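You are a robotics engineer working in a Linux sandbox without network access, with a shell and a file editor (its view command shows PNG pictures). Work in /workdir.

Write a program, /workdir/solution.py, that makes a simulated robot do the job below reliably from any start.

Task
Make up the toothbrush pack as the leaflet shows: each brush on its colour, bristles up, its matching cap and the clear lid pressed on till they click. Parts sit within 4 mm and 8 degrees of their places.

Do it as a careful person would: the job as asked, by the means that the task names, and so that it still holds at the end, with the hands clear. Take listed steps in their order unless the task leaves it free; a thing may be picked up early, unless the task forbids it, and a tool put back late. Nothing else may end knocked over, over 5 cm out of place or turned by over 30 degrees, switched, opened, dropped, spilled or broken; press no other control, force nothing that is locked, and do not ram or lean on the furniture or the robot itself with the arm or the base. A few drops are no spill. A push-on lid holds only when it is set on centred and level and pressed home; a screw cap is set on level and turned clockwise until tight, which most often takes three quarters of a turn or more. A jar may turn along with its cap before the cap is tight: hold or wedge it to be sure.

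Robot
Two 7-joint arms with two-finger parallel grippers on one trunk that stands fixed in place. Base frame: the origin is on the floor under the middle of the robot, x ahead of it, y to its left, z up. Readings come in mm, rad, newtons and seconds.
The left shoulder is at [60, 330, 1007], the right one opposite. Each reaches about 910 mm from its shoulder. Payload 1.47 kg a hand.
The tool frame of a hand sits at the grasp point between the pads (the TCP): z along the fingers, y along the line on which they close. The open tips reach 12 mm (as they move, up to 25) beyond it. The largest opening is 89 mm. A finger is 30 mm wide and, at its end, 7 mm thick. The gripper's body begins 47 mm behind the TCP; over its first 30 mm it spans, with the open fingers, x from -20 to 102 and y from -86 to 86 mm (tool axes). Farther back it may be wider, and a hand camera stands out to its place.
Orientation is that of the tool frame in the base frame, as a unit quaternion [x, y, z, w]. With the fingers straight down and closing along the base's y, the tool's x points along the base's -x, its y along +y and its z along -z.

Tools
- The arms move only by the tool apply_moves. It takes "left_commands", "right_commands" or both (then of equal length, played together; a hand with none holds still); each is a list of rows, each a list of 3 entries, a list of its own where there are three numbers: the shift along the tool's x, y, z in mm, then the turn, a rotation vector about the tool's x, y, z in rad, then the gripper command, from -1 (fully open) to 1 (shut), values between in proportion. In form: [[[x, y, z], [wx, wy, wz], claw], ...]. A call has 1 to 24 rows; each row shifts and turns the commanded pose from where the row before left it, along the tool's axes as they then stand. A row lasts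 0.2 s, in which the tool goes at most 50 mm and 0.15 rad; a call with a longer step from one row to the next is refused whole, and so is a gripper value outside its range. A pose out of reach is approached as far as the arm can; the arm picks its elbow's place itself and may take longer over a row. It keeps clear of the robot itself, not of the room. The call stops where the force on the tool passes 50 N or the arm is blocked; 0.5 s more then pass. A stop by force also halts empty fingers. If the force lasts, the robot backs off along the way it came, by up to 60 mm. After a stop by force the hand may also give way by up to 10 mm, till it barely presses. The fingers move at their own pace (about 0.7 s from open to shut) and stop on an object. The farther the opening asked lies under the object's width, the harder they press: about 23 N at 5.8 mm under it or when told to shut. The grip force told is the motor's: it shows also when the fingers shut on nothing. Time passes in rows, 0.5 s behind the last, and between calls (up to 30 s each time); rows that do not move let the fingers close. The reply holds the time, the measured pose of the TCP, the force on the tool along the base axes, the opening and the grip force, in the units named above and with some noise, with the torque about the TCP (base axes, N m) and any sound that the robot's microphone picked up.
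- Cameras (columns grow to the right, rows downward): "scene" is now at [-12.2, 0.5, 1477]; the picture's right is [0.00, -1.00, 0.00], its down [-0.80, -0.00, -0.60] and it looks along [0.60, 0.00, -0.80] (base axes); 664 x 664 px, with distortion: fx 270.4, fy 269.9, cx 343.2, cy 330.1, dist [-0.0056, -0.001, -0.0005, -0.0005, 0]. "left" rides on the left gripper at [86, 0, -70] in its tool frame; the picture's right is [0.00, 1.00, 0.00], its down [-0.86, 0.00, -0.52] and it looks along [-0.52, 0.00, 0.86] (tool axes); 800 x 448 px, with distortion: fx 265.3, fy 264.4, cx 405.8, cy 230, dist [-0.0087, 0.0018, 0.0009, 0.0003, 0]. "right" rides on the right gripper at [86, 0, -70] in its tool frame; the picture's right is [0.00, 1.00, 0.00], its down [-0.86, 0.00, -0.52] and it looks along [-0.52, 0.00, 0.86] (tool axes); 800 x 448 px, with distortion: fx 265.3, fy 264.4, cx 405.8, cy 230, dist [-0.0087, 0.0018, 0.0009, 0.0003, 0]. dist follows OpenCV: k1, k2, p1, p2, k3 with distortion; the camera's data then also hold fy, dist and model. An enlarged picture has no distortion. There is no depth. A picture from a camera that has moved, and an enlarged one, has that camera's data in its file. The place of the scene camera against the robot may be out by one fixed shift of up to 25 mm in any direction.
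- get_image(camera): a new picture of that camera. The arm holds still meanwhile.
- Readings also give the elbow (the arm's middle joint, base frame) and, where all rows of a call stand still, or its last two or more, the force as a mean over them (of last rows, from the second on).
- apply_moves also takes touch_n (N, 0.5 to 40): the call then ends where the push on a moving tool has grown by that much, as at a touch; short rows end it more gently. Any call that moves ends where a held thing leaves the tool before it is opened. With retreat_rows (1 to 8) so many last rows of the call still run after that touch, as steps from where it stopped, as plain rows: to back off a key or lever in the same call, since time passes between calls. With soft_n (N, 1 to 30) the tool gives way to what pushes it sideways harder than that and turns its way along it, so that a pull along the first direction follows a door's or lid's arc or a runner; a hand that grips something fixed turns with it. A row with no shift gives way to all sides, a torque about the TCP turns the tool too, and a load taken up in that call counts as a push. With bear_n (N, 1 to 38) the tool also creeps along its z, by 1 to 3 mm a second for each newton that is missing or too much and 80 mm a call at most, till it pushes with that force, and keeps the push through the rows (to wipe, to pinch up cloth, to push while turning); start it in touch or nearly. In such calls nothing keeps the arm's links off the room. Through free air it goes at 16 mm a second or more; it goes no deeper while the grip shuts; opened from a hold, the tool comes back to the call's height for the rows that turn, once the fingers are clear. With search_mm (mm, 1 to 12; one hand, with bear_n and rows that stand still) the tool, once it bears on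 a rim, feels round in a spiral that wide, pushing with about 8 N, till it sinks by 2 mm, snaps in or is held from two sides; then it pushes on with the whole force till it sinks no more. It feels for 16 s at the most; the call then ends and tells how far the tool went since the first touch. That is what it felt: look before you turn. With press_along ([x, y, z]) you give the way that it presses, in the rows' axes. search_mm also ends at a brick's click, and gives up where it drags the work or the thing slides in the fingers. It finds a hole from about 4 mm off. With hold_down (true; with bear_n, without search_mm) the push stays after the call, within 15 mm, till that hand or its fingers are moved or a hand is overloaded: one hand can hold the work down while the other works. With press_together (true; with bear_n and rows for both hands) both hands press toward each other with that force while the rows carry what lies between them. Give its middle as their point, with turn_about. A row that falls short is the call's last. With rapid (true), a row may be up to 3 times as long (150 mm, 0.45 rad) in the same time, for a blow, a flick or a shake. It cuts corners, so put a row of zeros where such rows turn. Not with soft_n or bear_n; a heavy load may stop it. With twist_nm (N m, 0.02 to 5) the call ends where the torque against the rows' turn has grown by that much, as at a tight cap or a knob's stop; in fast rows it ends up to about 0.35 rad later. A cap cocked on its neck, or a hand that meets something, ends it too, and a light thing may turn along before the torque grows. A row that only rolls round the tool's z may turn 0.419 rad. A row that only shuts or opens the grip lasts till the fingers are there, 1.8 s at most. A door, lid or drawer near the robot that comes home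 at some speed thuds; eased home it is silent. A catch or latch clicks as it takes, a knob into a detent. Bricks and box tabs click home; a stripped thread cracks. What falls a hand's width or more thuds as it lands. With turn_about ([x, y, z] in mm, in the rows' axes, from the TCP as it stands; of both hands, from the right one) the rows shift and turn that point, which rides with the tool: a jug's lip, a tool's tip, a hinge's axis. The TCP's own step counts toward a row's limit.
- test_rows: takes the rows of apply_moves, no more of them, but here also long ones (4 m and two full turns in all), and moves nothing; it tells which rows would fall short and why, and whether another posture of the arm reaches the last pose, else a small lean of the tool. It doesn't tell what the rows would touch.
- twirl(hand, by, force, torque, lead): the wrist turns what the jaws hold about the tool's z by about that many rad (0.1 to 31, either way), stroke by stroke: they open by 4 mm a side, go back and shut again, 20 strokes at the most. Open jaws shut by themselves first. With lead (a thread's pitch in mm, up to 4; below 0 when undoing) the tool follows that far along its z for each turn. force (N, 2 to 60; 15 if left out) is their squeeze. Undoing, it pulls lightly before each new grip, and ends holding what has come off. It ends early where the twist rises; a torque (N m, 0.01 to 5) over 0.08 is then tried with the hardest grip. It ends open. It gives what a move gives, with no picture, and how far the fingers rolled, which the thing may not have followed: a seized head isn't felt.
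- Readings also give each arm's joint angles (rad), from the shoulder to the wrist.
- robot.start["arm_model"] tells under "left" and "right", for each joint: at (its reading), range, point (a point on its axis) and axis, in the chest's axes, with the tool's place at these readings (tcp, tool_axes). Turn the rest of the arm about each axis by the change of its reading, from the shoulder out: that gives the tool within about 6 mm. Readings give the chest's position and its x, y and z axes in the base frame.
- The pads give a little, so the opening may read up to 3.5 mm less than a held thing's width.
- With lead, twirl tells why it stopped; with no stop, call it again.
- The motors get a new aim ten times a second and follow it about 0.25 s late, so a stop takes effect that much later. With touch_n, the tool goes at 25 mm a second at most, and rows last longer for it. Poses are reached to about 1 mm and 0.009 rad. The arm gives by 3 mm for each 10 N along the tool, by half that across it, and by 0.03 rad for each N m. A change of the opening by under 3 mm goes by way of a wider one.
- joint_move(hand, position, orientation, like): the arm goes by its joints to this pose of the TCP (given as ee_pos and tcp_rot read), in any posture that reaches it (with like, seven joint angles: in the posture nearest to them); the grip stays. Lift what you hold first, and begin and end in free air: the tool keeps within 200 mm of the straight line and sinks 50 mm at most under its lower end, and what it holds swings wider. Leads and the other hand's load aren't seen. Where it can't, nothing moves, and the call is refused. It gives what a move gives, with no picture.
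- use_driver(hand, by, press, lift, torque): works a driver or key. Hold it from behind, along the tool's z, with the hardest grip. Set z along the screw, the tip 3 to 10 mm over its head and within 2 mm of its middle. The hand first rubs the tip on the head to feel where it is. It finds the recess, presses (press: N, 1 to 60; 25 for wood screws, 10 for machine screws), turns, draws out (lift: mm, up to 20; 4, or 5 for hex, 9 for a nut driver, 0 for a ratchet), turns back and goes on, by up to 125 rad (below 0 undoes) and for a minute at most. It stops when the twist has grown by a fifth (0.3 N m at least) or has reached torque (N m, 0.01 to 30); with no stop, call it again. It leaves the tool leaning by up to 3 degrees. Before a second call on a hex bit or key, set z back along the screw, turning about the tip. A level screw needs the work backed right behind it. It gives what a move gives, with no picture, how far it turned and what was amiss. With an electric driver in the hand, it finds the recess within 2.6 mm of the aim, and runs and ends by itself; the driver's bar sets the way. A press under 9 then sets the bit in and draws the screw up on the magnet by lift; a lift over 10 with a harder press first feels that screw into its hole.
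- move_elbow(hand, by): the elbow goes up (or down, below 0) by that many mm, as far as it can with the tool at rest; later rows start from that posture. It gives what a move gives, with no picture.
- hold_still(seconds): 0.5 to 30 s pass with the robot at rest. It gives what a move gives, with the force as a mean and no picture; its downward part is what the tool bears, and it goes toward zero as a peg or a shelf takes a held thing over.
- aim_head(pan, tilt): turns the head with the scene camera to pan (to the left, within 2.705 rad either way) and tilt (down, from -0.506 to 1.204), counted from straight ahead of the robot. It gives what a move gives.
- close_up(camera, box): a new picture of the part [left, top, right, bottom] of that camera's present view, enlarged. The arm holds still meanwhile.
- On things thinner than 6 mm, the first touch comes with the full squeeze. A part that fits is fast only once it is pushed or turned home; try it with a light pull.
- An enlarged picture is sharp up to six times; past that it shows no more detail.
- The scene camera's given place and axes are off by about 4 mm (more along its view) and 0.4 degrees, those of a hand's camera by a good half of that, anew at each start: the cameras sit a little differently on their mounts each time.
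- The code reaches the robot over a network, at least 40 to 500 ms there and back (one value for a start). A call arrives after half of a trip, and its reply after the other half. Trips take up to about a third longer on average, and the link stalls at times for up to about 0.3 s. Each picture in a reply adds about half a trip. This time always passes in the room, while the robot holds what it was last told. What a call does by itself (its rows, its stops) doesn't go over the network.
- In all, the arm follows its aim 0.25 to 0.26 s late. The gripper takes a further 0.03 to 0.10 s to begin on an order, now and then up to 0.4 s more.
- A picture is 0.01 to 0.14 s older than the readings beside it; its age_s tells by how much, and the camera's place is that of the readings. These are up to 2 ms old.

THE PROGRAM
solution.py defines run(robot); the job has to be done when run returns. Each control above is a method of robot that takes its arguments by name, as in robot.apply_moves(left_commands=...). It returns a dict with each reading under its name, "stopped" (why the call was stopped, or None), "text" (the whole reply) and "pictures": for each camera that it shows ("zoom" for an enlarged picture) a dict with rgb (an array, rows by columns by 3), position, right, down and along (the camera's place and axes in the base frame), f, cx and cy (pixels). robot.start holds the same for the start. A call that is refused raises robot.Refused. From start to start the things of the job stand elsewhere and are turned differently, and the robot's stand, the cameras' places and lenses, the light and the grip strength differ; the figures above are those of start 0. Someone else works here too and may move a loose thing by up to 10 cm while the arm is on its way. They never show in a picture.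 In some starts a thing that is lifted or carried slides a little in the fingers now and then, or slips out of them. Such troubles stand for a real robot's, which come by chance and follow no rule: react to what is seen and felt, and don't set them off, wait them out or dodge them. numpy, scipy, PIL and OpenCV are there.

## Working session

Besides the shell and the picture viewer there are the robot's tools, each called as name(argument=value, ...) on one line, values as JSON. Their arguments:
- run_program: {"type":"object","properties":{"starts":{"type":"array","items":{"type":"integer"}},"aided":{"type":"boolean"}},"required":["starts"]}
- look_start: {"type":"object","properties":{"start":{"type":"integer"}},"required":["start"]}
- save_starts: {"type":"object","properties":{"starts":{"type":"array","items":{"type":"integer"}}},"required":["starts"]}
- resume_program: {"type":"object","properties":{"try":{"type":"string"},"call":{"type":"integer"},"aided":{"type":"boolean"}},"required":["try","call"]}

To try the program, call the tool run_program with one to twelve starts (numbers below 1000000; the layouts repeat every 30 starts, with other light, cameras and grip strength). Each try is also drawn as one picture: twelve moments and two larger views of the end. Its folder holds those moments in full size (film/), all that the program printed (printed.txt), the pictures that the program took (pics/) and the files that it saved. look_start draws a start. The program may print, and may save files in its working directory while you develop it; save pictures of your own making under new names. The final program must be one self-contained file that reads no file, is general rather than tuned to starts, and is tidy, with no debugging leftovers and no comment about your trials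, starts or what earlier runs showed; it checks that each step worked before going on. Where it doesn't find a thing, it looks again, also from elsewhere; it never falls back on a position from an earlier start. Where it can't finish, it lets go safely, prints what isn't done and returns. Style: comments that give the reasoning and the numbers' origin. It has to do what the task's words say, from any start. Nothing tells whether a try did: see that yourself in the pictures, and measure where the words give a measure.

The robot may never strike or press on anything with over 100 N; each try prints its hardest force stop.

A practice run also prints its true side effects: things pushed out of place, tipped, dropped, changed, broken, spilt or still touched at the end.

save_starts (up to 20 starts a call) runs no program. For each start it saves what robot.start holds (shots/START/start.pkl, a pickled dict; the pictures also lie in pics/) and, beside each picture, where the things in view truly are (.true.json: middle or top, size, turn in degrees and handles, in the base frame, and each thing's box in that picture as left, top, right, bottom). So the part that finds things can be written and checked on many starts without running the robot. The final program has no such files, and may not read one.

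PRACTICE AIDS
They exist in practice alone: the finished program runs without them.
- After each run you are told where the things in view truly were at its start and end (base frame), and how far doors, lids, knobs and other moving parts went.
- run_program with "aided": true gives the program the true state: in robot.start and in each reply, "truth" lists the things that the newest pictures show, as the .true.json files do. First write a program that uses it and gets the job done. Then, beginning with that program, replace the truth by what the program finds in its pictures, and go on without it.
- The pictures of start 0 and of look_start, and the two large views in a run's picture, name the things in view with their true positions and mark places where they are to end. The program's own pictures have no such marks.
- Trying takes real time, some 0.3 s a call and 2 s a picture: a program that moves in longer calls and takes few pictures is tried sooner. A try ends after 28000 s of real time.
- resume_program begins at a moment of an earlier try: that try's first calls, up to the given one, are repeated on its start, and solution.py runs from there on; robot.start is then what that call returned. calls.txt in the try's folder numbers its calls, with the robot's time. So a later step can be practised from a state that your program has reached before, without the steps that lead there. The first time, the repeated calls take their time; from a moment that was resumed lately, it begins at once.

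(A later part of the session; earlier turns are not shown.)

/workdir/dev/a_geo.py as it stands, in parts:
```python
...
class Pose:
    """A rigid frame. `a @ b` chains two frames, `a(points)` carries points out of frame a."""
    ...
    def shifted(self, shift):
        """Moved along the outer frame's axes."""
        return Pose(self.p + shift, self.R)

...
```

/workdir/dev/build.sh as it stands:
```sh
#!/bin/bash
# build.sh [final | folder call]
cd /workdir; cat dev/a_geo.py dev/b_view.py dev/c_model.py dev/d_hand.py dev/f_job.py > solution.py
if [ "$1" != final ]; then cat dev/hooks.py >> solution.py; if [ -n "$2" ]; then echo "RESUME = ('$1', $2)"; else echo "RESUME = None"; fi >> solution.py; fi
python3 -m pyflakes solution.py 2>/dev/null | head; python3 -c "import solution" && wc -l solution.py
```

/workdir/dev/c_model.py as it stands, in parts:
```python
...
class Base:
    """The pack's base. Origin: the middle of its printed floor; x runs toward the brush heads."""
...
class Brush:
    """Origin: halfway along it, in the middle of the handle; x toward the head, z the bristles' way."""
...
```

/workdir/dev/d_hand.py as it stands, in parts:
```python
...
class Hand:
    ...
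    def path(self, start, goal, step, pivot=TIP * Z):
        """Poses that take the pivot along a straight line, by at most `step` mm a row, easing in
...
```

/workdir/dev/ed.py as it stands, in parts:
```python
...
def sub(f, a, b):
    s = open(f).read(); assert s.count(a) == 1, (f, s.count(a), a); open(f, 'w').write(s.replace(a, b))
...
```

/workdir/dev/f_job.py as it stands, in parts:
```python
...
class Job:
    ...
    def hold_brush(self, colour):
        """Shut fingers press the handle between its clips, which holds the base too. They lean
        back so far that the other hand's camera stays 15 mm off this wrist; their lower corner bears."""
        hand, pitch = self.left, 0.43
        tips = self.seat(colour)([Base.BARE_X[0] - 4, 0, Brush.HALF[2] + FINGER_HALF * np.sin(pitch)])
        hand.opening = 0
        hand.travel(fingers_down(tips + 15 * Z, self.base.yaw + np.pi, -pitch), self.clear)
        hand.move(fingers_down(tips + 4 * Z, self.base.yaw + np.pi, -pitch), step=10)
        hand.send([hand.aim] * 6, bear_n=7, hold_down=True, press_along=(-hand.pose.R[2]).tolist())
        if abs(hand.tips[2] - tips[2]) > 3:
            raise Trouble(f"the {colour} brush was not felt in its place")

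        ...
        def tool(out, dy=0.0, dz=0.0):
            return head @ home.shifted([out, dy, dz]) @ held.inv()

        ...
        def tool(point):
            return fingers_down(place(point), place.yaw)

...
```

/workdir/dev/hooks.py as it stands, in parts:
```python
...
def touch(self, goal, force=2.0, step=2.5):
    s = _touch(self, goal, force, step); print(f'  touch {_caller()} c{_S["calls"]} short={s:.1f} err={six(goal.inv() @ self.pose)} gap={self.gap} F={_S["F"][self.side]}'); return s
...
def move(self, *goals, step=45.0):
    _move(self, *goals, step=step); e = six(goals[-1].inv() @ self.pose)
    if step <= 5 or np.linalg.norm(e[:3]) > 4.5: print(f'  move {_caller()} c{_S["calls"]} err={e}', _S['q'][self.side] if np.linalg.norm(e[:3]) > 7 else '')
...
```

```bash
cd /workdir && sed -n 250,345p dev/f_job.py; cat dev/lane.py; cat dev/sm.sh
```

```text
        short, height = hand.touch(tool.shifted(-12 * Z), 1.5, 1.5), hand.tips[2]
        self.find_base(hand)               # had it been moved meanwhile, that was the table
        if not 1 < short < 23 or base.distance(self.level(self.base))[0] > 12:
            raise Trouble("the base's floor was not felt where it was seen")
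        self.table, self.felt = height - Base.FLOOR, True

    def calibrate_camera(self, hand):
        """The parts fit to about 1 mm, and the camera's place is told to 2 or 3."""
        base = self.level(self.base)
        patches = base(corners((45, 76, 0)) + Base.PATCH_X * X)
        self.use(hand).opening = OPEN
        # Far and near tell the camera's aim from its place; two more sides tell both from the base's place.
        tools = [hand.viewpoint(patches.mean(0), distance, hand.sign * (swing - np.pi / 2), pitch)
                 for distance, swing, pitch in ((300, 0, 0.3), (220, -1.2, -0.1), (220, 1.3, 0.1), (175, 0, 0.3))]
        mount, base, misses = calibrate(BASE, base, [self.view_from(hand, tool, patches) for tool in tools])
        if max(misses) > 0.4:
            self.felt = False              # a wrong height would do that too
            raise Trouble("the pictures of the base don't agree with each other")
        hand.mount, self.base = mount, Pose.flat(base.p, base.yaw)
        hand.overview.camera = hand.overview.told.nudged(mount)

    # ------------------------------------------------------------ the brushes

    def seat(self, colour):
        """A brush's place. With its cap it is then in the middle, its tail 1.5 mm off the end wall."""
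        return self.base @ Pose([-1, Base.LANES[colour], Base.SEAT + Brush.HALF[2]])

    def resting(self, colour):
        """A cap's weight tips its brush over the front clip by 6 degrees."""
        return self.seat(colour).nudged(np.array([0, 0, 0.7, 0, 0.1, 0]) * (colour in self.capped))

    def inspect(self, hand):
        """Measures the base and sees which brushes lie right and which still show their bristles."""
        self.find_base(hand)
        passed, self.laid, self.askew = self.laid, set(), {}
        for colour in Base.LANES:
            brush, seat = Brush(colour), self.resting(colour)
            pose, share = fit(brush, seat, [hand.view], unsure(x=4, y=3, z=0.3, pitch=0.02, yaw=0.04), 6)
            ribs, tufts = (find_mark(hand.view, pose, mark, 2)[1] > LIKE for mark in Brush.marks)
            off = seat.inv() @ pose
            if ribs and tufts:
                self.capped.discard(colour)
            # The task allows 4 mm, at the brush and at its cap. One that has passed gets a little
            # more than a new one, or the measurement's noise would have it fail by turns.
            limit = 2.9 if colour in passed else 2.2
            if ribs and abs(off.p[0]) < limit and abs(off.p[1]) < 1.8 and abs(off(78 * X)[1]) < limit:
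                self.laid.add(colour)
            elif ribs and share > 0.3 and abs(off.p[1]) < 4:
                self.askew[colour] = pose
            elif share > 0.2:
                self.last[brush.name] = pose

    def straighten(self, colour):
        """Pinches a brush that lies nearly right, high up, where the fingers spare its neighbours."""
        hand, pose = self.use(self.left), self.askew[colour]
        held = self.pick(hand, Brush(colour), pose, fingers_down(pose([-22, 0, -2]), pose.yaw), 18, 2 * Brush.HALF[1])
        goal = self.resting(colour)
        goal.p[2] = pose.p[2]
        hand.move(hand.aim.shifted(2 * Z), goal.shifted(2 * Z) @ held.inv(), step=3)
        hand.touch(goal @ held.inv(), 1.5, 1)
        self.let_go(hand)

    def check_grip(self, hand, shape, held, view, spreads):
        """Sees where a held part sits now. Sideways it can only be midway between the fingers:
        what the picture has it off by is an error in the camera's place, and is taken out."""
        seen, share = fit(shape, hand.pose @ held, [view], spreads, 8)
        if share < 0.3:
            raise Trouble(f"the {shape.name} is not seen between the fingers")
        seen = hand.pose.inv() @ seen
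        hand.mount[0] -= seen.p[1]
        view.camera = view.told.nudged(hand.mount)
        shift, angle = held.distance(squared(seen))
        return squared(seen) if shift > 2 or angle > 0.06 else held

    def lay_brush(self, colour):
        hand, brush = self.use(self.left), Brush(colour)
        pose = self.locate(hand, brush, self.measure_brush)
        # Between the two rows of clips. If it lies raised, on rails or clips, the grip is deep enough
        # to keep it should it slide, and leans so that the camera sees its bristles.
        depth, pitch = (7, 0.25) if pose.p[2] > self.table + 15 else (3, 0)
        tips = pose([(-22, -32, -12)[self.blocked[brush.name] % 3], 0, -depth])
        held = self.pick(hand, brush, pose, fingers_down(tips, pose.yaw, pitch), 18, 2 * Brush.HALF[1])
        # It is carried low, 10 mm over the other brushes' bristles, so that a slip does no harm.
        hand.travel(self.seat(colour).shifted(16 * Z) @ held.inv(), self.table + 41, step=30)
        view = hand.look(self.base(BASE.extent))
        held = self.check_grip(hand, brush, held, view, unsure(x=5, y=2, z=5, pitch=0.1, yaw=0.005))
        self.track_base(view)
        tool = self.seat(colour) @ held.inv()
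        hand.move(tool.shifted(14 * Z), step=15)
        hand.move(tool.shifted(9 * Z), step=5)
        # On top of the clips it stops 7 mm high; the next look will show that.
        hand.touch(tool.shifted(-4 * Z), 1.5, 2)
        self.let_go(hand)

    def track_base(self, view):
        pose, share = fit(BASE, self.base, [view], ON_TABLE, 8)
import sys, glob, re, numpy as np
first, last, capd = [], [], []
for pre in sys.argv[1:]:
  for f in sorted(glob.glob(f'runs/{pre}*/log.txt')):
    per = {}
    for l in open(f):
        m = re.search(r'fit inspect (\w+) brush v\d+ s=([\d.]+) d=\[(.*?)\].*\[([-\d.]+), ([-\d.]+)\]', l)
        if m and float(m[4]) > 0.5: per.setdefault(m[1], []).append((list(map(float, m[3].split())), float(m[5]) > 0.5))
    for c, v in per.items():
        first.append(v[0][0]); last.append(v[-1][0]); capd += [d for d, t in v if not t][:1]
for n, a in (('laid', first), ('capped', capd), ('last', last)):
    a = np.array(a); print(n, len(a), 'x pct', np.percentile(a[:, 0], [0, 5, 50, 95, 100]).round(1), 'y', np.percentile(a[:, 1], [0, 50, 100]).round(1), 'yaw', np.percentile(a[:, 5], [0, 50, 100]).round(1))
#!/bin/bash
# sm.sh run-prefix : troubles and the lid's story of each try
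for r in /workdir/runs/$1*; do echo "## ${r##*/} $(grep -c '^== ' $r/log.txt) steps; $(tail -1 $r/log.txt)"; awk '/^== /{s=$2 $3 " " $4} /^Trouble|^Not done|Traceback|Error/{print "   " s ": " $0} /^== (straighten|set_down)/{print "   " $0} / grip /&&!/\[ ?6\./&&!/check/{print "   " s $0}' $r/log.txt | cut -c1-160
echo "   lid: $(grep -E 'touch (press_lid|fit_lid|put_lid_on)|heard|inject' $r/log.txt | awk '/inject|fit_lid|put_lid_on/{f=1} f' | sed -E 's/ +touch (fi|pr|pu)[a-z_]+ c[0-9]+ short=([-0-9.]+).*/\1\2/; s/.*snap.*/SNAP/; s/ +/ /g' | tr '\n' ' ')"; done
```

```bash
cd /workdir && cat dev/a_geo.py dev/b_view.py dev/d_hand.py
```

```text
"""Makes up the toothbrush pack in the leaflet's order: base, brushes, caps, lid.

The base is slid to where both arms reach it, its floor is felt, and both hand cameras are
calibrated on it. The left hand lays the brushes, then holds each one down while the right hand
pushes its cap on; last the lid is set into the rim and pressed. Each part is found in a wide
picture and measured in enlarged ones just before it is gripped. Grips are checked by the fingers'
gap, brushes by a look at the pack before every step, caps and lid by their clicks; a step that
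failed is done again from a new look.
"""
from collections import Counter
from itertools import product, takewhile

import cv2
import numpy as np
from scipy.ndimage import map_coordinates, uniform_filter1d
from scipy.spatial.transform import Rotation

# ---------------------------------------------------------------- geometry (mm, rad)

X, Y, Z = np.eye(3)


def turn(vector):
    return Rotation.from_rotvec(vector).as_matrix()


def turn_vector(matrix):
    return Rotation.from_matrix(matrix).as_rotvec()


def wrap(angle):
    return (angle + np.pi) % (2 * np.pi) - np.pi


def unit(vectors):
    return vectors / np.maximum(np.linalg.norm(vectors, axis=-1, keepdims=True), 1e-9)


class Pose:
    """A rigid frame. `a @ b` chains two frames, `a(points)` carries points out of frame a."""

    def __init__(self, p=(0, 0, 0), R=None):
        self.p = np.array(p, float)
        self.R = np.eye(3) if R is None else np.array(R, float)

    @staticmethod
    def flat(p, yaw):
        return Pose(p, turn(yaw * Z))

    def __matmul__(self, other):
        return Pose(self(other.p), self.R @ other.R)

    def __call__(self, points):
        return np.asarray(points, float) @ self.R.T + self.p

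    def inv(self):
        return Pose(-self.p @ self.R, self.R.T)

    def shifted(self, shift):
        """Moved along the outer frame's axes."""
        return Pose(self.p + shift, self.R)

    def nudged(self, six):
        """Shifted along and turned about its own axes."""
        return self @ Pose(six[:3], turn(six[3:]))

    def six(self):
        return np.r_[self.p, turn_vector(self.R)]

    def distance(self, other):
        """(mm, rad) between two frames."""
        six = (self.inv() @ other).six()
        return np.linalg.norm(six[:3]), np.linalg.norm(six[3:])

    @property
    def yaw(self):
        return np.arctan2(self.R[1, 0], self.R[0, 0])


def grid(xs, ys, zs):
    return np.stack(np.meshgrid(xs, ys, zs, indexing="ij"), -1).reshape(-1, 3).astype(float)


def corners(half_sizes):
    return grid(*[(-h, h) for h in half_sizes])


# ---------------------------------------------------------------- pictures

TABLE = 740.0   # a table's usual height: aims the first looks, until a touch has measured it

# Middle hue and its half range in degrees, and the least saturation. Wood has a hue near
# orange but stays under a saturation of 0.62; the trays are bluish but stay under 0.35.
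COLOURS = {"orange": (21, 14, 0.68), "green": (132, 32, 0.40),
           "pink": (338, 26, 0.27), "blue": (222, 16, 0.50)}


class View:
    """A picture with its camera. `mount` corrects how the camera sits on the hand; `blocks` are
    the corners of convex bodies, the gripper's parts, that hide what lies behind them."""

    def __init__(self, picture, mount=None, blocks=()):
        self.rgb = np.ascontiguousarray(picture["rgb"])
        axes = np.array([picture["right"], picture["down"], picture["along"]], float).T
        self.told = Pose(picture["position"], Rotation.from_matrix(axes).as_matrix())
        self.camera = self.told if mount is None else self.told.nudged(mount)
        self.f = np.array([picture["f"], picture.get("fy") or picture["f"]], float)
        self.centre = np.array([picture["cx"], picture["cy"]], float)
        self.size = np.array(self.rgb.shape[1::-1])
        self.smooth = cv2.GaussianBlur(self.rgb.astype(np.float32), (0, 0), 0.7)
        self.hue, self.sat, self.val = cv2.split(cv2.cvtColor(self.smooth, cv2.COLOR_RGB2HSV))
        self.white = np.log(self.smooth.min(-1) + 8)      # clear plastic raises this over any colour
        self.blocks = blocks
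        self.masks = {}

    def project(self, points, camera=None):
        """Pixels of base-frame points. Lens distortion is left out: enlarged pictures have
        none, and in whole ones, used for coarse finding alone, it is under 3 px."""
        local = (camera or self.camera).inv()(points)
        return local[..., :2] / np.maximum(local[..., 2:], 1.0) * self.f + self.centre

    def shows(self, pixels, margin=1):
        return ((pixels >= margin) & (pixels <= self.size - 1 - margin)).all(-1)

    def mask(self, name):
        """1 where the picture has that colour, else 0; for "white", how white it is."""
        if name not in self.masks:
            hue, sat, val = self.hue, self.sat, self.val
            if name in COLOURS:
                middle, spread, least = COLOURS[name]
                mask = (abs((hue - middle + 180) % 360 - 180) < spread) & (sat > least) & (sat * val > 14)
            elif name == "vivid":
                mask = sum(self.mask(colour) for colour in COLOURS) > 0
            elif name == "pale":        # the base's cream, a brush's white ribs and bristles
                mask = (sat < 0.45) & (val > 0.38 * np.percentile(val[::4, ::4], 98)) & (self.mask("vivid") == 0)
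            elif name == "clear":       # the lid's handle: whiter than round it, and under 36 mm wide
                width = int(36 * self.f[0] / (self.camera.p[2] - TABLE - 50)) | 1
                around = cv2.morphologyEx(self.white, cv2.MORPH_OPEN, np.ones((width, width), np.uint8))
                mask = (self.white > around + 0.04) & (sat < 0.35)
            elif name == "grey":        # whatever is seen through the lid
                mask = sat < 0.36
            elif name == "white":
                mask = self.white
            else:                       # "finger"
                mask = np.zeros(val.shape, np.uint8)
                for block in self.blocks:
                    cv2.fillConvexPoly(mask, cv2.convexHull(self.project(block).clip(-9999, 9999).astype(np.int32)), 1)
            self.masks[name] = mask.astype(np.float32)
        return self.masks[name]

    @staticmethod
    def sample(image, pixels):
        return map_coordinates(image, [pixels[..., 1], pixels[..., 0]], order=1, mode="nearest")

    def at(self, image, points):
        """An image's values at base-frame points, and which of these are in sight."""
        pixels = self.project(points)
        return self.sample(image, pixels), self.shows(pixels) & (self.sample(self.mask("finger"), pixels) < 0.5)

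# ---------------------------------------------------------------- the hands

OPEN = 89.0                        # the largest opening
TIP = 24.5                         # the finger tips beyond the TCP at the small openings used here
FINGER_HALF = 15.0                 # half a finger's width
CAMERA = np.array([86.0, 0, -70])  # the hand camera in the tool frame
SIGHT = np.array([-0.52, 0, 0.86])  # the way it looks
LOOK_DOWN = 0.245                  # the pitch at which the picture's clear part looks straight down
PARK = np.array([430.0, 380.0, 950.0])
# From the arm model: the wrist joint lies 247 mm behind the TCP and 76 mm off the tool's axis,
# and 649 mm from the shoulder when the arm is straight.
WRIST_BACK, WRIST_OFF, STRAIGHT = 247.0, 76.0, 649.0


class Trouble(Exception):
    """A step did not go as planned; the caller looks again and retries."""


class OutOfReach(Trouble):
    pass


def fingers_down(point, heading=0.0, pitch=0.0, roll=0.0):
    """The tool with the middle of its finger tips at the point and its camera's side toward the
    heading. A pitch above 0 leans the wrist away from that side, a roll leans it sideways."""
    R = turn(heading * Z) @ turn(roll * X) @ np.diag([1.0, -1, -1]) @ turn(pitch * Y)
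    return Pose(point - TIP * R[:, 2], R)


def heading_of(tool):
    return np.arctan2(tool.R[0, 1], -tool.R[1, 1])


def squared(held):
    """A part's pose in the tool frame once the pads have centred it and squared it up."""
    across = held.R[:, abs(held.R[1]).argmax()]
    R = turn(np.cross(across, np.sign(across[1]) * Y))
    return Pose((TIP * Z + R @ (held.p - TIP * Z)) * (X + Z), R @ held.R)


def gripper_blocks(gap):
    """The gripper as boxes in the tool frame: each finger's tip, shank and link, and the body."""
    tip, y = 25 - 13 * (gap / OPEN) ** 2, gap / 2
    boxes = [grid((-15.5, 15.5), (y, y + 7.5), (tip, tip - 40)),
             grid((-15.5, 15.5), (y + 2, y + 15), (tip - 17, tip - 45)),
             np.vstack([grid((-19, 19), (y + 3, y + 21), [tip - 38]), grid((-19, 19), (y, y + 23), [tip - 50]),
                        grid((-19, 19), (10, 52), [-47])])]
    return [box * [1, side, 1] for box in boxes for side in (-1, 1)] + [grid((-38, 38), (-50, 50), (-47, -80))]


def finger_room(tool, opening, boxes):
    """The least gap between the fingers and upright boxes, each (the middle of its top, half sizes)."""
    xs, y = np.linspace(-FINGER_HALF, FINGER_HALF, 7), opening / 2
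    # A finger is 7 mm thick at its end and twice that from 10 mm up.
    points = tool(np.vstack([grid(xs, (-y - 7, -y, y, y + 7), [TIP]), grid(xs, (-y - 14, y + 14), [TIP - 10])]))
    gaps = [np.c_[abs(top.inv()(points)[:, :2]) - half, points[:, 2] - top.p[2]].max(1).min() for top, half in boxes]
    return min(gaps, default=np.inf)


class Hand:
    def __init__(self, robot, side):
        self.robot, self.side = robot, side
        self.sign = 1 if side == "left" else -1
        chest = Pose(robot.start["chest position"], np.transpose(robot.start["chest axes"]))
        self.shoulder = chest(robot.start["arm_model"][side]["point"][0])
        self.mount = None              # the correction of the camera's place
        self.view = None               # its latest picture
        self.overview = None           # its latest wide picture of the table
        self.source = None             # the tool's pose that would put back what it holds
        self.parked = False
        self.clicks = 0
        self.slack = 14.0              # how far short of straight the arm is kept; it grows where that was too little
        self.read(robot.start)
        self.opening = self.gap
        self.skew = np.eye(3)          # the commanded orientation is skew @ the measured one
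        self.aim = self.pose           # where the commanded pose puts the tool, on average

    def read(self, reply):
        def get(name):
            return reply[f"{self.side}_{name}"]
        self.pose = Pose(get("ee_pos"), Rotation.from_quat(get("tcp_rot")).as_matrix())
        self.gap = get("finger_gap")
        self.clicks += any(line.startswith("heard") and ("snap" in line or "click" in line)
                           for line in reply["text"].splitlines())
        return reply

    @property
    def tips(self):
        return self.pose(TIP * Z)

    def stretch(self, tool):
        """How far the wrist joint is from the shoulder with the tool there."""
        local = tool.R.T @ (tool.p - self.shoulder) - WRIST_BACK * Z
        return np.hypot(np.hypot(local[0], local[1]) - WRIST_OFF, local[2])

    def twist(self, tool):
        """About where the last joint stands with the tool there: 0 with the camera on the side
        away from the shoulder. It can't pass +-3.05."""
        local = tool.R.T @ (tool.p - self.shoulder) - WRIST_BACK * Z
        return np.arctan2(local[1], local[0])

    def reaches(self, tool, spare=0.0):
        return self.stretch(tool) < STRAIGHT - self.slack - spare and abs(self.twist(tool)) < 2.8

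    def leaning(self, tool, about, least=0.0, spare=0.0):
        """The tool leaned back toward the shoulder, about that point, till the arm reaches it."""
        axis = np.cross(-Z, unit((about - self.shoulder) * (X + Y)))
        for angle in np.arange(least, 0.7, 0.02):
            R = turn(angle * axis)
            leaned = Pose(about + R @ (tool.p - about), R @ tool.R)
            if self.reaches(leaned, spare):
                return leaned
        raise OutOfReach(f"the {self.side} hand can't reach {about.round()}")

    def can_face(self, point, heading):
        return abs(self.twist(fingers_down(point, heading))) < 2.6

    def send(self, poses, **options):
        """One row for each pose. Gives why the rows were stopped, or None."""
        self.parked, aim, why = False, self.aim, None
        claw = float(np.clip(1 - 2 * self.opening / OPEN, -1, 1))
        while poses and not why:
            rows = []
            for pose in poses[:24]:
                shift, rotation = (pose.p - aim.p) @ self.skew @ aim.R, turn_vector(aim.R.T @ pose.R)
                rows.append([shift.tolist(), rotation.tolist(), claw])
                aim = pose
            poses = poses[24:]
            why = self.read(self.robot.apply_moves(**{f"{self.side}_commands": rows}, **options))["stopped"]
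        if aim.distance(self.pose)[1] < 0.03:
            self.skew = self.skew @ aim.R @ self.pose.R.T
        # A small miss is half a lasting offset, which the next call makes up for, and half chance.
        miss = self.pose.p - aim.p
        self.aim = self.pose if why or np.linalg.norm(miss) > 4 else self.pose.shifted(-miss / 2)
        if self.source and self.gap < 6:
            self.source = None
            raise Trouble(f"the {self.side} hand has lost what it held")
        return why

    def path(self, start, goal, step, pivot=TIP * Z):
        """Poses that take the pivot along a straight line, by at most `step` mm a row, easing in
        and out. The tool turns the way round that keeps the last joint off its stop."""
        swing = wrap(heading_of(goal) - heading_of(start))
        swing += 2 * np.pi * np.round((self.twist(goal) - self.twist(start) - swing) / (2 * np.pi))
        rest = turn_vector((turn(swing * Z) @ start.R).T @ goal.R)
        a, b = start(pivot), goal(pivot)
        angle = abs(swing) + np.linalg.norm(rest)
        length = np.linalg.norm(b - a) + angle * np.linalg.norm(pivot)
        count = int(np.ceil(1.3 * max(length / step, angle / min(0.14, step / 100), 0.1)))
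        poses = []
        for t in np.arange(1, count + 1) / count:
            t -= 0.28 * np.sin(2 * np.pi * t) / (2 * np.pi)
            R = turn(t * swing * Z) @ start.R @ turn(t * rest)
            poses.append(Pose(a + t * (b - a) - R @ pivot, R))
        return poses

    def move(self, *goals, step=45.0):
        """Through free air. Two more rows let the lagging arm come to rest. An arm that was
        stretched on the way may end beside the goal; it then makes up the rest."""
        for _ in range(2):
            poses = [self.aim]
            for goal in goals:
                poses += self.path(poses[-1], goal, step)
            why = self.send(poses[1:] + [goal] * 2)
            if why:
                raise Trouble(f"the {self.side} hand was stopped: {why}")
            shift, angle = self.pose.distance(goal)
            if shift < 4 and angle < 0.03:
                return
            goals = [goal]
        if shift > 8 or angle > 0.06:
            self.slack = min(self.slack + 8, 40)
            raise OutOfReach(f"the {self.side} hand can't reach {goal.p.round()}")

    def travel(self, goal, height, step=45.0):
        """Up, across and down, with the finger tips no lower than that height on the way across."""
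        def raised(tool):
            return tool.shifted(Z * max(0.0, height - tool(TIP * Z)[2]))
        self.move(raised(self.aim), raised(goal), goal, step=step)

    def touch(self, goal, force=2.0, step=2.5):
        """Slowly toward the goal, till the push grows by that force. Gives how many mm it fell short."""
        way = unit(goal.p - self.aim.p)
        self.send(self.path(self.aim, goal, step), touch_n=force)
        return (goal.p - self.pose.p) @ way

    def open_to(self, opening):
        self.opening, aim = opening, self.aim
        self.send([aim])
        self.aim = aim

    def load(self):
        """The weight that the tool bears. One reading has a noise of 0.5 N, the mean of six 0.2 N."""
        return -np.mean([self.read(self.robot.hold_still(seconds=0.5))[f"{self.side}_ft_force"][2] for _ in range(6)])

    def park(self, height=None):
        """Out of the other hand's way, in the plain posture with the elbow up. From a place near
        the table it goes by way of that height."""
        point, heading = PARK * [1, self.sign, 1], heading_of(self.pose)
        goal = fingers_down(point, heading if height and self.can_face(point, heading) else -self.sign * np.pi / 2)
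        if height:
            self.travel(goal, height)
        away = goal.p - self.shoulder
        like = [-self.sign * np.arctan2(away[1], away[0]), 0.3, 0, 1.8, 0, 1.2, self.sign * self.twist(goal)]
        self.read(self.robot.joint_move(hand=self.side, position=goal.p.tolist(), like=[float(q) for q in like],
                                        orientation=Rotation.from_matrix(goal.R).as_quat().tolist()))
        self.aim, self.skew, self.parked = self.pose, goal.R @ self.pose.R.T, True

    def viewpoint(self, target, distance, heading, pitch=LOOK_DOWN, lean=0.0):
        """The tool pose that has the target in the camera's clear part, above the fingers."""
        R = fingers_down(np.zeros(3), heading if self.can_face(target, heading) else heading + np.pi, pitch).R
        return self.leaning(Pose(target - R @ (CAMERA + distance * turn(0.3 * Y) @ SIGHT), R), target, lean, 15)

    def look(self, points=None):
        """A picture from this hand: whole, or enlarged round the points."""
        blocks = [self.pose(block) for block in gripper_blocks(self.gap)]
        if points is None:
            return View(self.robot.get_image(camera=self.side)["pictures"][self.side], self.mount, blocks)
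        lens = self.robot.start["pictures"][self.side]
        size = np.array(lens["rgb"].shape[1::-1], float)
        local = (self.pose.inv()(points) - CAMERA) @ np.c_[Y, np.cross(SIGHT, Y), SIGHT]
        pixels = np.clip(local[:, :2] / np.maximum(local[:, 2:], 1) * lens["f"] + [lens["cx"], lens["cy"]], 0, size)
        # The box has the picture's own shape; past six times there is no more detail.
        half = size / 2 * np.clip((np.ptp(pixels, axis=0) / size).max(), 1 / 6, 1)
        middle = np.clip((pixels.min(0) + pixels.max(0)) / 2, half, size - half)
        box = np.round(np.r_[middle - half, middle + half]).astype(int).tolist()
        return View(self.robot.close_up(camera=self.side, box=box)["pictures"]["zoom"], self.mount, blocks)
```

```bash
cd /workdir && cat dev/c_model.py
```

```text
# ---------------------------------------------------------------- the parts
# All sizes were measured on enlarged hand-camera pictures. Each shape tells, in its own frame:
#   anchor, stencil  for finding it: a point on a colour, and groups of points that have (1) or
#                    have not (0) a colour, or have more of it than a second group of points;
#   edges(eye)       for measuring it: groups of (points, outward directions, tangents, the colour
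#                    inside, the colour outside or None for any other);
#   marks            white patterns on it, as (middle, pattern).

CELL = 0.2                                        # the size of a pattern's cells


def pattern(middles, half, margin):
    """White boxes of that half size at these middles, as (their common middle, picture)."""
    middle = middles.mean(0)
    xs, ys = (CELL * np.arange(-n, n + 1) for n in ((np.ptp(middles, axis=0)[:2] / 2 + half + margin) / CELL).astype(int))
    cells = grid(xs, ys, [0])[:, None, :2] + (middle - middles)[:, :2]
    white = (abs(cells) < half).all(-1).any(-1).reshape(len(xs), len(ys))
    return middle, cv2.GaussianBlur(white.astype(np.float32), (0, 0), 1.5)


def rectangle(middle, half, corner, spacing, inside, outside):
    """The edge groups of a level rectangle, without its rounded corners."""
    groups = []
    for outward in (X, Y, -X, -Y):
        along = np.cross(Z, outward)
        out, length = half[:2] @ abs(outward[:2]), half[:2] @ abs(along[:2]) - corner
        points = middle + out * outward + np.outer(np.linspace(-length, length, max(6, int(2 * length / spacing))), along)
        groups.append((points, np.tile(outward, (len(points), 1)), np.tile(along, (len(points), 1)), inside, outside))
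    return groups


def box_stencil(colour, half, gap):
    """That colour inside a rectangle and not `gap` mm outside any of its sides."""
    xs, ys = (np.linspace(3 - h, h - 3, n) for h, n in zip(half, (7, 3)))
    outside = [grid(xs, [side * (half[1] + gap)], [0]) for side in (-1, 1)]
    outside += [grid([side * (half[0] + gap)], ys, [0]) for side in (-1, 1)]
    return [(colour, grid(xs, ys, [0]), 1)] + [(colour, points, 0) for points in outside]


class Base:
    """The pack's base. Origin: the middle of its printed floor; x runs toward the brush heads."""
    HALF = np.array([107.0, 73.0, 0.0])
    FLOOR = 4.0                                   # the printed floor over the table
    RIM = 5.5                                     # the rim's top over the floor
    SEAT = 9.3                                    # the clips carry a brush this high over the floor
    BARE_X = (-33.0, 38.0)                        # a finger fits between and before the rows of clips
    LANES = {"blue": -46.5, "pink": -15.5, "green": 15.5, "orange": 46.5}     # y, as on the leaflet
    PATCH_X, PATCH_HALF = 67.3, np.array([30.75, 12.5])
    name, height, marks = "base", FLOOR, []

    def __init__(self):
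        self.extent = corners(self.HALF + [12, 12, 0])
        self.anchor = "green", np.array([self.PATCH_X - 20, self.LANES["green"], 0])
        # Bristles may hide a patch's far half.
        self.stencil = [(colour, grid((42, 49, 56), (y - 8, y, y + 8), [0]), 1) for colour, y in self.LANES.items()]
        self.stencil += [("vivid", grid((42, 66, 92), [y], [0]), 0) for y in (-66, 66)]
        self.stencil += [("vivid", grid([31], (-56, -37, -25, -6, 6, 25, 37, 56), [0]), 0),
                         ("vivid", grid([92], (-56, -37, -25, -6, 6, 25, 37, 56), [0]), 1)]

    def edges(self, eye):
        groups = rectangle([0, 0, self.RIM - 0.5], self.HALF, 14, 4.0, "lighter", None)
        # Where the rim's outer wall shows, its top edge is not the outline.
        groups = [group for group in groups if group[1][0] @ (eye - group[0][0]) < 0]
        for colour, y in self.LANES.items():
            groups += rectangle([self.PATCH_X, y, 0], self.PATCH_HALF, 6, 3.0, colour, "pale")
        return groups


class Brush:
    """Origin: halfway along it, in the middle of the handle; x toward the head, z the bristles' way."""
    HALF = np.array([92.5, 6.0, 4.0])
    # x, half width and half height of its cross sections, up to the head
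    SECTIONS = np.array([[-92.5, 3.0, 2.2], [-88.5, 5.2, 3.6], [-80, 5.65, 3.9], [0, 6.0, 4.0], [14, 5.9, 4.0],
                         [38, 3.1, 2.4], [46, 2.8, 2.0], [58, 2.8, 2.0], [68, 5.0, 2.0]])
    # Seven white ribs on the bristles' side of the handle, and the tips of the white tufts.
    RIBS = pattern(grid(1.75 + 3.85 * np.arange(-3, 4), [0], [4.4]), np.array([0.8, 3.6]), np.array([5.0, 1.2]))
    TUFTS = pattern(grid((67.7, 70.7, 73.7, 82.7, 85.7, 88.7), (-3.1, 0, 3.1), [11.5]), np.array([1.2, 1.2]), 1.5)
    height, marks = 19.0, [RIBS, TUFTS]

    def __init__(self, colour):
        self.colour, self.name = colour, f"{colour} brush"
        self.extent = corners((108, 25, 10))
        self.anchor = colour, -45 * X
        self.stencil = [(colour, grid(np.linspace(-86, -16, 11), (-2, 2), [0]), 1),
                        (colour, grid(np.linspace(18, 60, 8), [0], [0]), 1),
                        (colour, grid(np.linspace(-85, 15, 8), (-12, 12), [0]), 0),
                        (colour, grid((-100, -106), (-3, 0, 3), [0]), 0),
                        (colour, grid(np.linspace(38, 58, 5), (-6, 6), [0]), 0)]

    def rings(self, xs):
        angle = np.linspace(0, 2 * np.pi, 48, endpoint=False)
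        # The sections are rounded rectangles: superellipses of the third power.
        c, s = (np.sign(v) * abs(v) ** (2 / 3) for v in (np.cos(angle), np.sin(angle)))
        w, h = (np.interp(xs, self.SECTIONS[:, 0], column)[:, None] for column in self.SECTIONS.T[1:])
        return np.stack([xs[:, None] + 0 * c, w * c, h * s], -1)

    def edges(self, eye):
        xs = np.arange(-91.0, 65, 2.0)            # farther on the bristles hide the outline
        rays = self.rings(xs) - eye
        across = unit(np.cross(X, -eye))
        bearing = (rays @ across) / (rays @ unit(-eye * (Y + Z)))
        groups = []
        for side in (-1, 1):
            line = self.rings(xs)[np.arange(len(xs)), (side * bearing).argmax(1)]
            groups.append((line, np.tile(side * across, (len(xs), 1)), np.gradient(line, axis=0), self.colour, None))
        tail = self.rings(-self.HALF[:1])[0]
        rays = tail - eye
        last = tail[(rays[:, 0] / (rays @ unit(-eye * (Y + Z)))).argmin()]
        tail = last - (last @ across) * across + np.outer(np.linspace(-1, 1, 5), across)
        groups.append((tail, np.tile(-X, (5, 1)), np.tile(across, (5, 1)), self.colour, None))
        return groups


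class Cap:
    """A box with edges rounded by 2 mm, about its middle. x runs from its open mouth to its
    closed end, as it sits on a brush; z is its 20 mm side."""
    HALF = np.array([18.0, 8.0, 10.0])
    height, marks = 14.0, []

    def __init__(self, colour):
        self.colour, self.name = colour, f"{colour} cap"
        self.extent = corners(self.HALF + 16)
        self.anchor = colour, np.zeros(3)
        self.stencil = box_stencil(colour, self.HALF, 9)          # a slanted view shows its sides too
        ball = unit(grid(*[np.linspace(0, 1, 4)] * 3)[1:])
        self.cloud = np.vstack([(self.HALF - 2 + 2 * ball) * sign for sign in corners((1, 1, 1))])

    def edges(self, eye):
        ahead = unit(-eye)
        u = unit(np.cross(ahead, np.eye(3)[abs(ahead).argmin()]))
        rays = self.cloud - eye
        flat = np.c_[rays @ u, rays @ np.cross(ahead, u)] / (rays @ ahead)[:, None]
        outline = self.cloud[cv2.convexHull(1000 * flat.astype(np.float32), returnPoints=False)[:, 0]]
        groups = []
        for a, b in zip(outline, np.roll(outline, -1, 0)):
            count = int(np.linalg.norm(b - a))
            if count >= 6:                        # the straight sides alone
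                points = a + np.outer((np.arange(count) + 0.5) / count, b - a)
                outward = unit(np.cross(b - a, a - eye))
                outward *= np.sign(outward @ a)
                groups.append((points, np.tile(outward, (count, 1)), np.tile(b - a, (count, 1)), self.colour, None))
        return groups


class Handle:
    """The bar on the lid, the one part of it that shows well. Origin: the middle of its top."""
    HALF = np.array([35.0, 11.0, 0.0])
    TOP = 50.0                                    # over the lid's lower edge
    HEIGHT, LID_HALF = 16.0, np.array([103.5, 69.5])      # the handle over the lid's roof, and that roof
    name, height, marks = "lid", TOP + 4, []

    def __init__(self):
        self.extent = corners(self.HALF + [22, 22, 0])
        self.anchor = "clear", np.zeros(3)
        sides = [(points - 2.5 * outward, points + 2.5 * outward)
                 for points, outward, *_ in rectangle(np.zeros(3), self.HALF, 4, 5, None, None)]
        roof = np.vstack([grid(np.linspace(-60, 60, 9), (-36, -24, 24, 36), [0]),
                          grid((-60, -48, 48, 60), (-10, 0, 10), [0])])
        # A patch of light under the lid can wipe out an edge, so opposite edges count together.
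        self.stencil = [("clear", grid(np.linspace(-28, 28, 7), (-5, 5), [0]), 1), ("grey", roof, 1),
                        ("white", *np.concatenate(sides[1::2], 1)), ("white", *np.concatenate(sides[::2], 1))]

    def edges(self, eye):
        # Its top looks lighter up to the middle of the rounded edges.
        return rectangle(-1.5 * Z, self.HALF - 0.7, 4, 1.2, "whiter", None)


# ---------------------------------------------------------------- finding and measuring

LIKE = 0.5      # a white pattern counts as seen from halfway between no likeness and a perfect match
FAR = 870.0     # the hands work up to this x; the leaflet, with its pictures of the parts, stands beyond


def spot(shape, views, table):
    """Looks for the shape, lying level, all over the table. Gives up to three (rough pose, score), the best first."""
    xs, ys = np.arange(360, FAR + 110, 2.0), np.arange(-660, 660, 2.0)
    cells = grid(xs, ys, [table + shape.height])
    layers = {}
    for name in {group[0] for group in shape.stencil}:
        values, seen = np.transpose([view.at(view.mask(name), cells) for view in views], (1, 0, 2))
        # What no picture shows counts half.
        layers[name] = (((values * seen).sum(0) + 0.005) / (seen.sum(0) + 0.01)).reshape(len(xs), len(ys))
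    anchors = cells[(layers[shape.anchor[0]].ravel() > 0.7) & (cells[:, 0] < FAR)]

    def read(name, at):
        i, j = (np.clip(np.rint((at[..., k] - axis[0]) / 2).astype(int), 0, len(axis) - 1)
                for k, axis in enumerate((xs, ys)))
        return layers[name][i, j]

    finds = []
    for yaw in np.radians(np.arange(0, 360, 3)):
        R, places, scores = turn(yaw * Z), anchors, np.ones(len(anchors))
        for name, points, wanted in shape.stencil:
            values = read(name, places[:, None] + (points - shape.anchor[1]) @ R.T)
            if np.isscalar(wanted):
                scores = scores * (1 - abs(values - wanted)).mean(1)
            else:                                 # more by 7 % counts in full
                scores = scores * np.clip((values - read(name, places[:, None] + wanted @ R.T)) / 0.07, 0, 1).mean(1)
            places, scores = places[scores > 0.35], scores[scores > 0.35]     # hopeless places go early, for speed
        finds.append(np.c_[places - R @ shape.anchor[1], np.full(len(scores), yaw), scores])
    finds, poses = np.vstack(finds), []
    while len(finds) and len(poses) < 3:
        best = finds[finds[:, 4].argmax()]
        off = np.c_[finds[:, :3] - best[:3], wrap(finds[:, 3] - best[3])]
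        near = np.linalg.norm(off[:, :3], axis=1) < 25
        mean = best[:4] + off[near & (abs(off[:, 3]) < 0.8) & (finds[:, 4] > 0.9 * best[4])].mean(0)
        poses.append((Pose.flat(mean[:3], mean[3]), best[4]))
        finds = finds[~near]
    return poses


def find_mark(view, pose, mark, reach):
    """Looks for a white pattern up to `reach` mm from where the pose has it. Gives its pixel
    and how like the pattern the picture is there (1 at most; 0 if it is out of sight)."""
    middle, picture = mark
    pad = int(reach / CELL) + 3
    xs, ys = (CELL * np.arange(-(n // 2 + pad), n // 2 + pad + 1) for n in picture.shape)
    white, seen = view.at(view.smooth.min(-1), pose(middle + grid(xs, ys, [0])))
    if seen.reshape(len(xs), -1)[pad:-pad, pad:-pad].mean() < 0.55:
        return None, 0.0
    white[~seen] = white[seen].mean()
    likeness = cv2.matchTemplate(white.reshape(len(xs), -1), picture, cv2.TM_CCOEFF_NORMED)
    i, j = np.unravel_index(likeness.argmax(), likeness.shape)
    return view.project(pose(middle + CELL * np.array([i - pad, j - pad, 0]))), likeness[i, j]


def find_edges(view, pose, shape, reach):
    """Looks up to `reach` mm to both sides of the shape's outline for its edges in the picture.
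    Gives the shape's points, the pixels found, the edges' normals and how many points were in sight."""
    found, in_sight = [], 0
    for points, outward, tangents, inside, outside in shape.edges(pose.inv()(view.camera.p)):
        pixels = view.project(pose(points))
        along = unit(view.project(pose(points + 0.2 * unit(tangents))) - pixels)
        normals = np.c_[-along[:, 1], along[:, 0]]
        step = ((view.project(pose(points + 0.2 * outward)) - pixels) * normals).sum(1)
        normals *= np.sign(step)[:, None]
        px_per_mm = np.median(abs(step)) / 0.2
        side = int(np.clip(px_per_mm, 2, 8))      # each side of an edge is judged over about 1 mm
        half = int(np.ceil(reach * px_per_mm)) + side + 3
        offsets = np.arange(-half, half + 1.0)
        lines = pixels[:, None] + offsets[None, :, None] * normals[:, None]
        fingers = view.sample(view.mask("finger"), lines)
        seen = view.shows(pixels, side + 3) & (fingers[:, half - side:half + side + 1].mean(1) < 0.4)
        in_sight += seen.sum()

        def beside(profile, way):
            return np.roll(uniform_filter1d(profile, side, axis=1, mode="nearest"), -way * (side // 2 + 1), 1)

        colours = np.stack([view.sample(view.smooth[..., c], lines) for c in range(3)], -1)
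        if inside in ("lighter", "whiter"):       # a faint edge: a step down by a tenth
            colours = uniform_filter1d(colours, 5, axis=0, mode="nearest")
            light = np.log(colours.sum(-1) + 1 if inside == "lighter" else colours.min(-1) + 8)
            score = np.tanh((beside(light, -1) - beside(light, 1)) / 0.08) * (1 - beside(fingers, 1))
        else:
            own = view.sample(view.mask(inside), lines)
            other = view.sample(view.mask(outside), lines) if outside else (1 - own) * (1 - fingers)
            score = beside(own, -1) * beside(other, 1)
        score *= view.shows(lines, side + 2)
        score[:, :side + 2] = score[:, -side - 2:] = 0
        best = (score * (1 - 0.3 * abs(offsets) / half)).argmax(1)
        rows = np.arange(len(points))
        good = seen & (score[rows, best] > 0.55)
        # The masks' border shifts with shading; the steepest change of colour next to it doesn't.
        slope = np.linalg.norm(np.gradient(colours, axis=1), axis=-1)
        peak = (slope * (abs(offsets - offsets[best][:, None]) <= 3)).argmax(1)
        weight = np.maximum(slope - 0.5 * slope[rows, peak][:, None], 0) * (abs(offsets - offsets[peak][:, None]) <= 3)
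        at = (weight * offsets).sum(1) / np.maximum(weight.sum(1), 1e-9)
        found.append(np.c_[points, pixels + at[:, None] * normals, normals][good])
    for mark in shape.marks:                      # a mark counts as eight edge points each way
        pixel, likeness = find_mark(view, pose, mark, reach + 0.5)
        if likeness > LIKE:
            found += [np.tile(np.r_[mark[0], pixel, normal], (8, 1)) for normal in np.eye(2)]
            in_sight += 16
    found = np.vstack(found)
    return found[:, :3], found[:, 3:5], found[:, 5:], in_sight


def edge_misses(view, pose, edges, camera=None):
    """How far, in mm across the line of sight, the shape's points lie from the edges found."""
    points, pixels, normals, _ = edges
    camera = camera or view.camera
    placed = pose(points)
    depth = (placed - camera.p) @ camera.R[:, 2]
    return ((view.project(placed, camera) - pixels) * normals).sum(1) * depth / view.f[0]


def robust_solve(misses, values, spreads, tolerance, rounds=3):
    """Gauss-Newton on misses(values), with a prior of these spreads about zero. Misses of
    more than the tolerance count less and less (Cauchy weights)."""
    spreads = np.asarray(spreads, float)
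    for _ in range(rounds):
        now = misses(values)
        slopes = np.stack([(misses(values + 1e-4 * e) - now) / 1e-4 for e in np.eye(len(values))], 1)
        weights = 1 / (tolerance ** 2 + now ** 2) / 4     # neighbouring points err alike
        values = values - np.linalg.solve(slopes.T @ (slopes * weights[:, None]) + np.diag(spreads ** -2),
                                          slopes.T @ (weights * now) + values / spreads ** 2)
    return values


def unsure(x=0.02, y=0.02, z=0.02, roll=0.001, pitch=0.001, yaw=0.001):
    """How far a guess may be out, along and about level axes that head its way. What isn't named is known."""
    return [x, y, z, roll, pitch, yaw]


def fit(shape, guess, views, spreads, reach):
    """Fits the shape's pose to edges found within `reach` mm of the guess, narrowing down to 0.7 mm.
    Gives the pose and the share of the outline in sight that lies on edges; a third of it tells
    that the thing is there, as the rest may be hidden or faint."""
    level, six = Pose.flat(guess.p, guess.yaw), np.zeros(6)

    def posed(values):
        return level.nudged(values) @ level.inv() @ guess

    def misses(values):
        return np.concatenate([edge_misses(view, posed(values), e) for view, e in zip(views, edges)])

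    while True:
        edges = [find_edges(view, posed(six), shape, reach) for view in views]
        if min(len(e[0]) for e in edges) < 12:
            return guess, 0.0
        six = robust_solve(misses, six, spreads, max(0.15, reach / 4))
        if reach < 0.7:
            return posed(six), (abs(misses(six)) < 0.5).sum() / sum(e[3] for e in edges)
        reach *= 0.6


def calibrate(base, guess, views):
    """Finds how a hand's camera really sits, from views of the resting base out of several
    directions. Gives the mount's correction, the base's pose and each view's middle miss in mm."""
    # The mount is told to about 2 mm and 0.22 degrees; the base lies level, at the height that was
    # felt; each reading of the camera's place has a noise of its own of about 0.1 mm.
    spreads = unsure(2, 2, 3, 0.004, 0.004, 0.004) + unsure(x=10, y=10, z=0.1, yaw=0.1) + [0.12] * 3 * len(views)
    values = np.zeros(len(spreads))

    def cameras(values):
        return [view.told.nudged(values[:6]).shifted(noise) for view, noise in zip(views, values[12:].reshape(-1, 3))]

    def each(values):
        pose = guess.nudged(values[6:12])
        return [edge_misses(view, pose, e, camera) for view, e, camera in zip(views, edges, cameras(values))]

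    # Each view is first fitted by itself, so that its edges are the right ones.
    alone = unsure(6, 6, 6, 0.01, 0.01, 0.05)
    edges = [find_edges(view, fit(base, guess, [view], alone, 8)[0], base, 0.8) for view in views]
    for tolerance in (2, 0.5, 0.15):
        values = robust_solve(lambda v: np.concatenate(each(v)), values, spreads, tolerance)
    values[12:] = 0
    errors = [np.median(abs(m)) if len(m) > 40 else np.inf for m in each(values)]
    return values[:6], guess.nudged(values[6:12]), errors
```

```bash
cd /workdir && mkdir -p old/c6 && cp dev/[a-f]_*.py old/c6/ && cat dev/ed.py && python3 - <<'EOF'
import sys
sys.path.insert(0,'dev')
from ed import *
sub(J, '''        """A brush's place. With its cap it is then in the middle, its tail 1.5 mm off the end wall."""
        return self.base @ Pose([-1, Base.LANES[colour], Base.SEAT + Brush.HALF[2]])''',
'''        """A brush's place on the leaflet: with its cap it is in the middle, its tail 1 mm off the end wall."""
        return self.base @ Pose([-2, Base.LANES[colour], Base.SEAT + Brush.HALF[2]])''')
sub(J, '''        hand.move(tool.shifted(14 * Z), step=15)
        hand.move(tool.shifted(9 * Z), step=5)
        # On top of the clips it stops 7 mm high; the next look will show that.
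        hand.touch(tool.shifted(-4 * Z), 1.5, 2)
''', '''        # It comes down at a slant: its tail passes the end wall's top, 6 mm up, with 2 mm to spare.
        slant = Z + 0.2 * self.base.R[:, 0]
        hand.move(tool.shifted(14 * slant), step=15)
        hand.move(tool.shifted(9 * slant), step=5)
        # On top of the clips it stops 7 mm high; the next look will show that.
        hand.touch(tool.shifted(-4 * slant), 1.5, 2)
''')
sub(J, "[Base.BARE_X[0] - 4, 0, Brush.HALF[2]", "[Base.BARE_X[0] - 3, 0, Brush.HALF[2]")
EOF
dev/build.sh && diff old/c6/f_job.py dev/f_job.py
```

```text
H, J, M, V, K = 'dev/d_hand.py', 'dev/f_job.py', 'dev/c_model.py', 'dev/b_view.py', 'dev/hooks.py'
def sub(f, a, b):
    s = open(f).read(); assert s.count(a) == 1, (f, s.count(a), a); open(f, 'w').write(s.replace(a, b))
def between(f, a, b, new):
    s = open(f).read(); i = s.index(a); j = s.index(b, i); open(f, 'w').write(s[:i] + new + s[j:])
1491 solution.py
274,275c274,275
<         """A brush's place. With its cap it is then in the middle, its tail 1.5 mm off the end wall."""
<         return self.base @ Pose([-1, Base.LANES[colour], Base.SEAT + Brush.HALF[2]])
---
>         """A brush's place on the leaflet: with its cap it is in the middle, its tail 1 mm off the end wall."""
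>         return self.base @ Pose([-2, Base.LANES[colour], Base.SEAT + Brush.HALF[2]])
338,339c338,341
<         hand.move(tool.shifted(14 * Z), step=15)
<         hand.move(tool.shifted(9 * Z), step=5)
---
>         # It comes down at a slant: its tail passes the end wall's top, 6 mm up, with 2 mm to spare.
>         slant = Z + 0.2 * self.base.R[:, 0]
>         hand.move(tool.shifted(14 * slant), step=15)
>         hand.move(tool.shifted(9 * slant), step=5)
341c343
<         hand.touch(tool.shifted(-4 * Z), 1.5, 2)
---
>         hand.touch(tool.shifted(-4 * slant), 1.5, 2)
356c358
<         tips = self.seat(colour)([Base.BARE_X[0] - 4, 0, Brush.HALF[2] + FINGER_HALF * np.sin(pitch)])
---
>         tips = self.seat(colour)([Base.BARE_X[0] - 3, 0, Brush.HALF[2] + FINGER_HALF * np.sin(pitch)])
```

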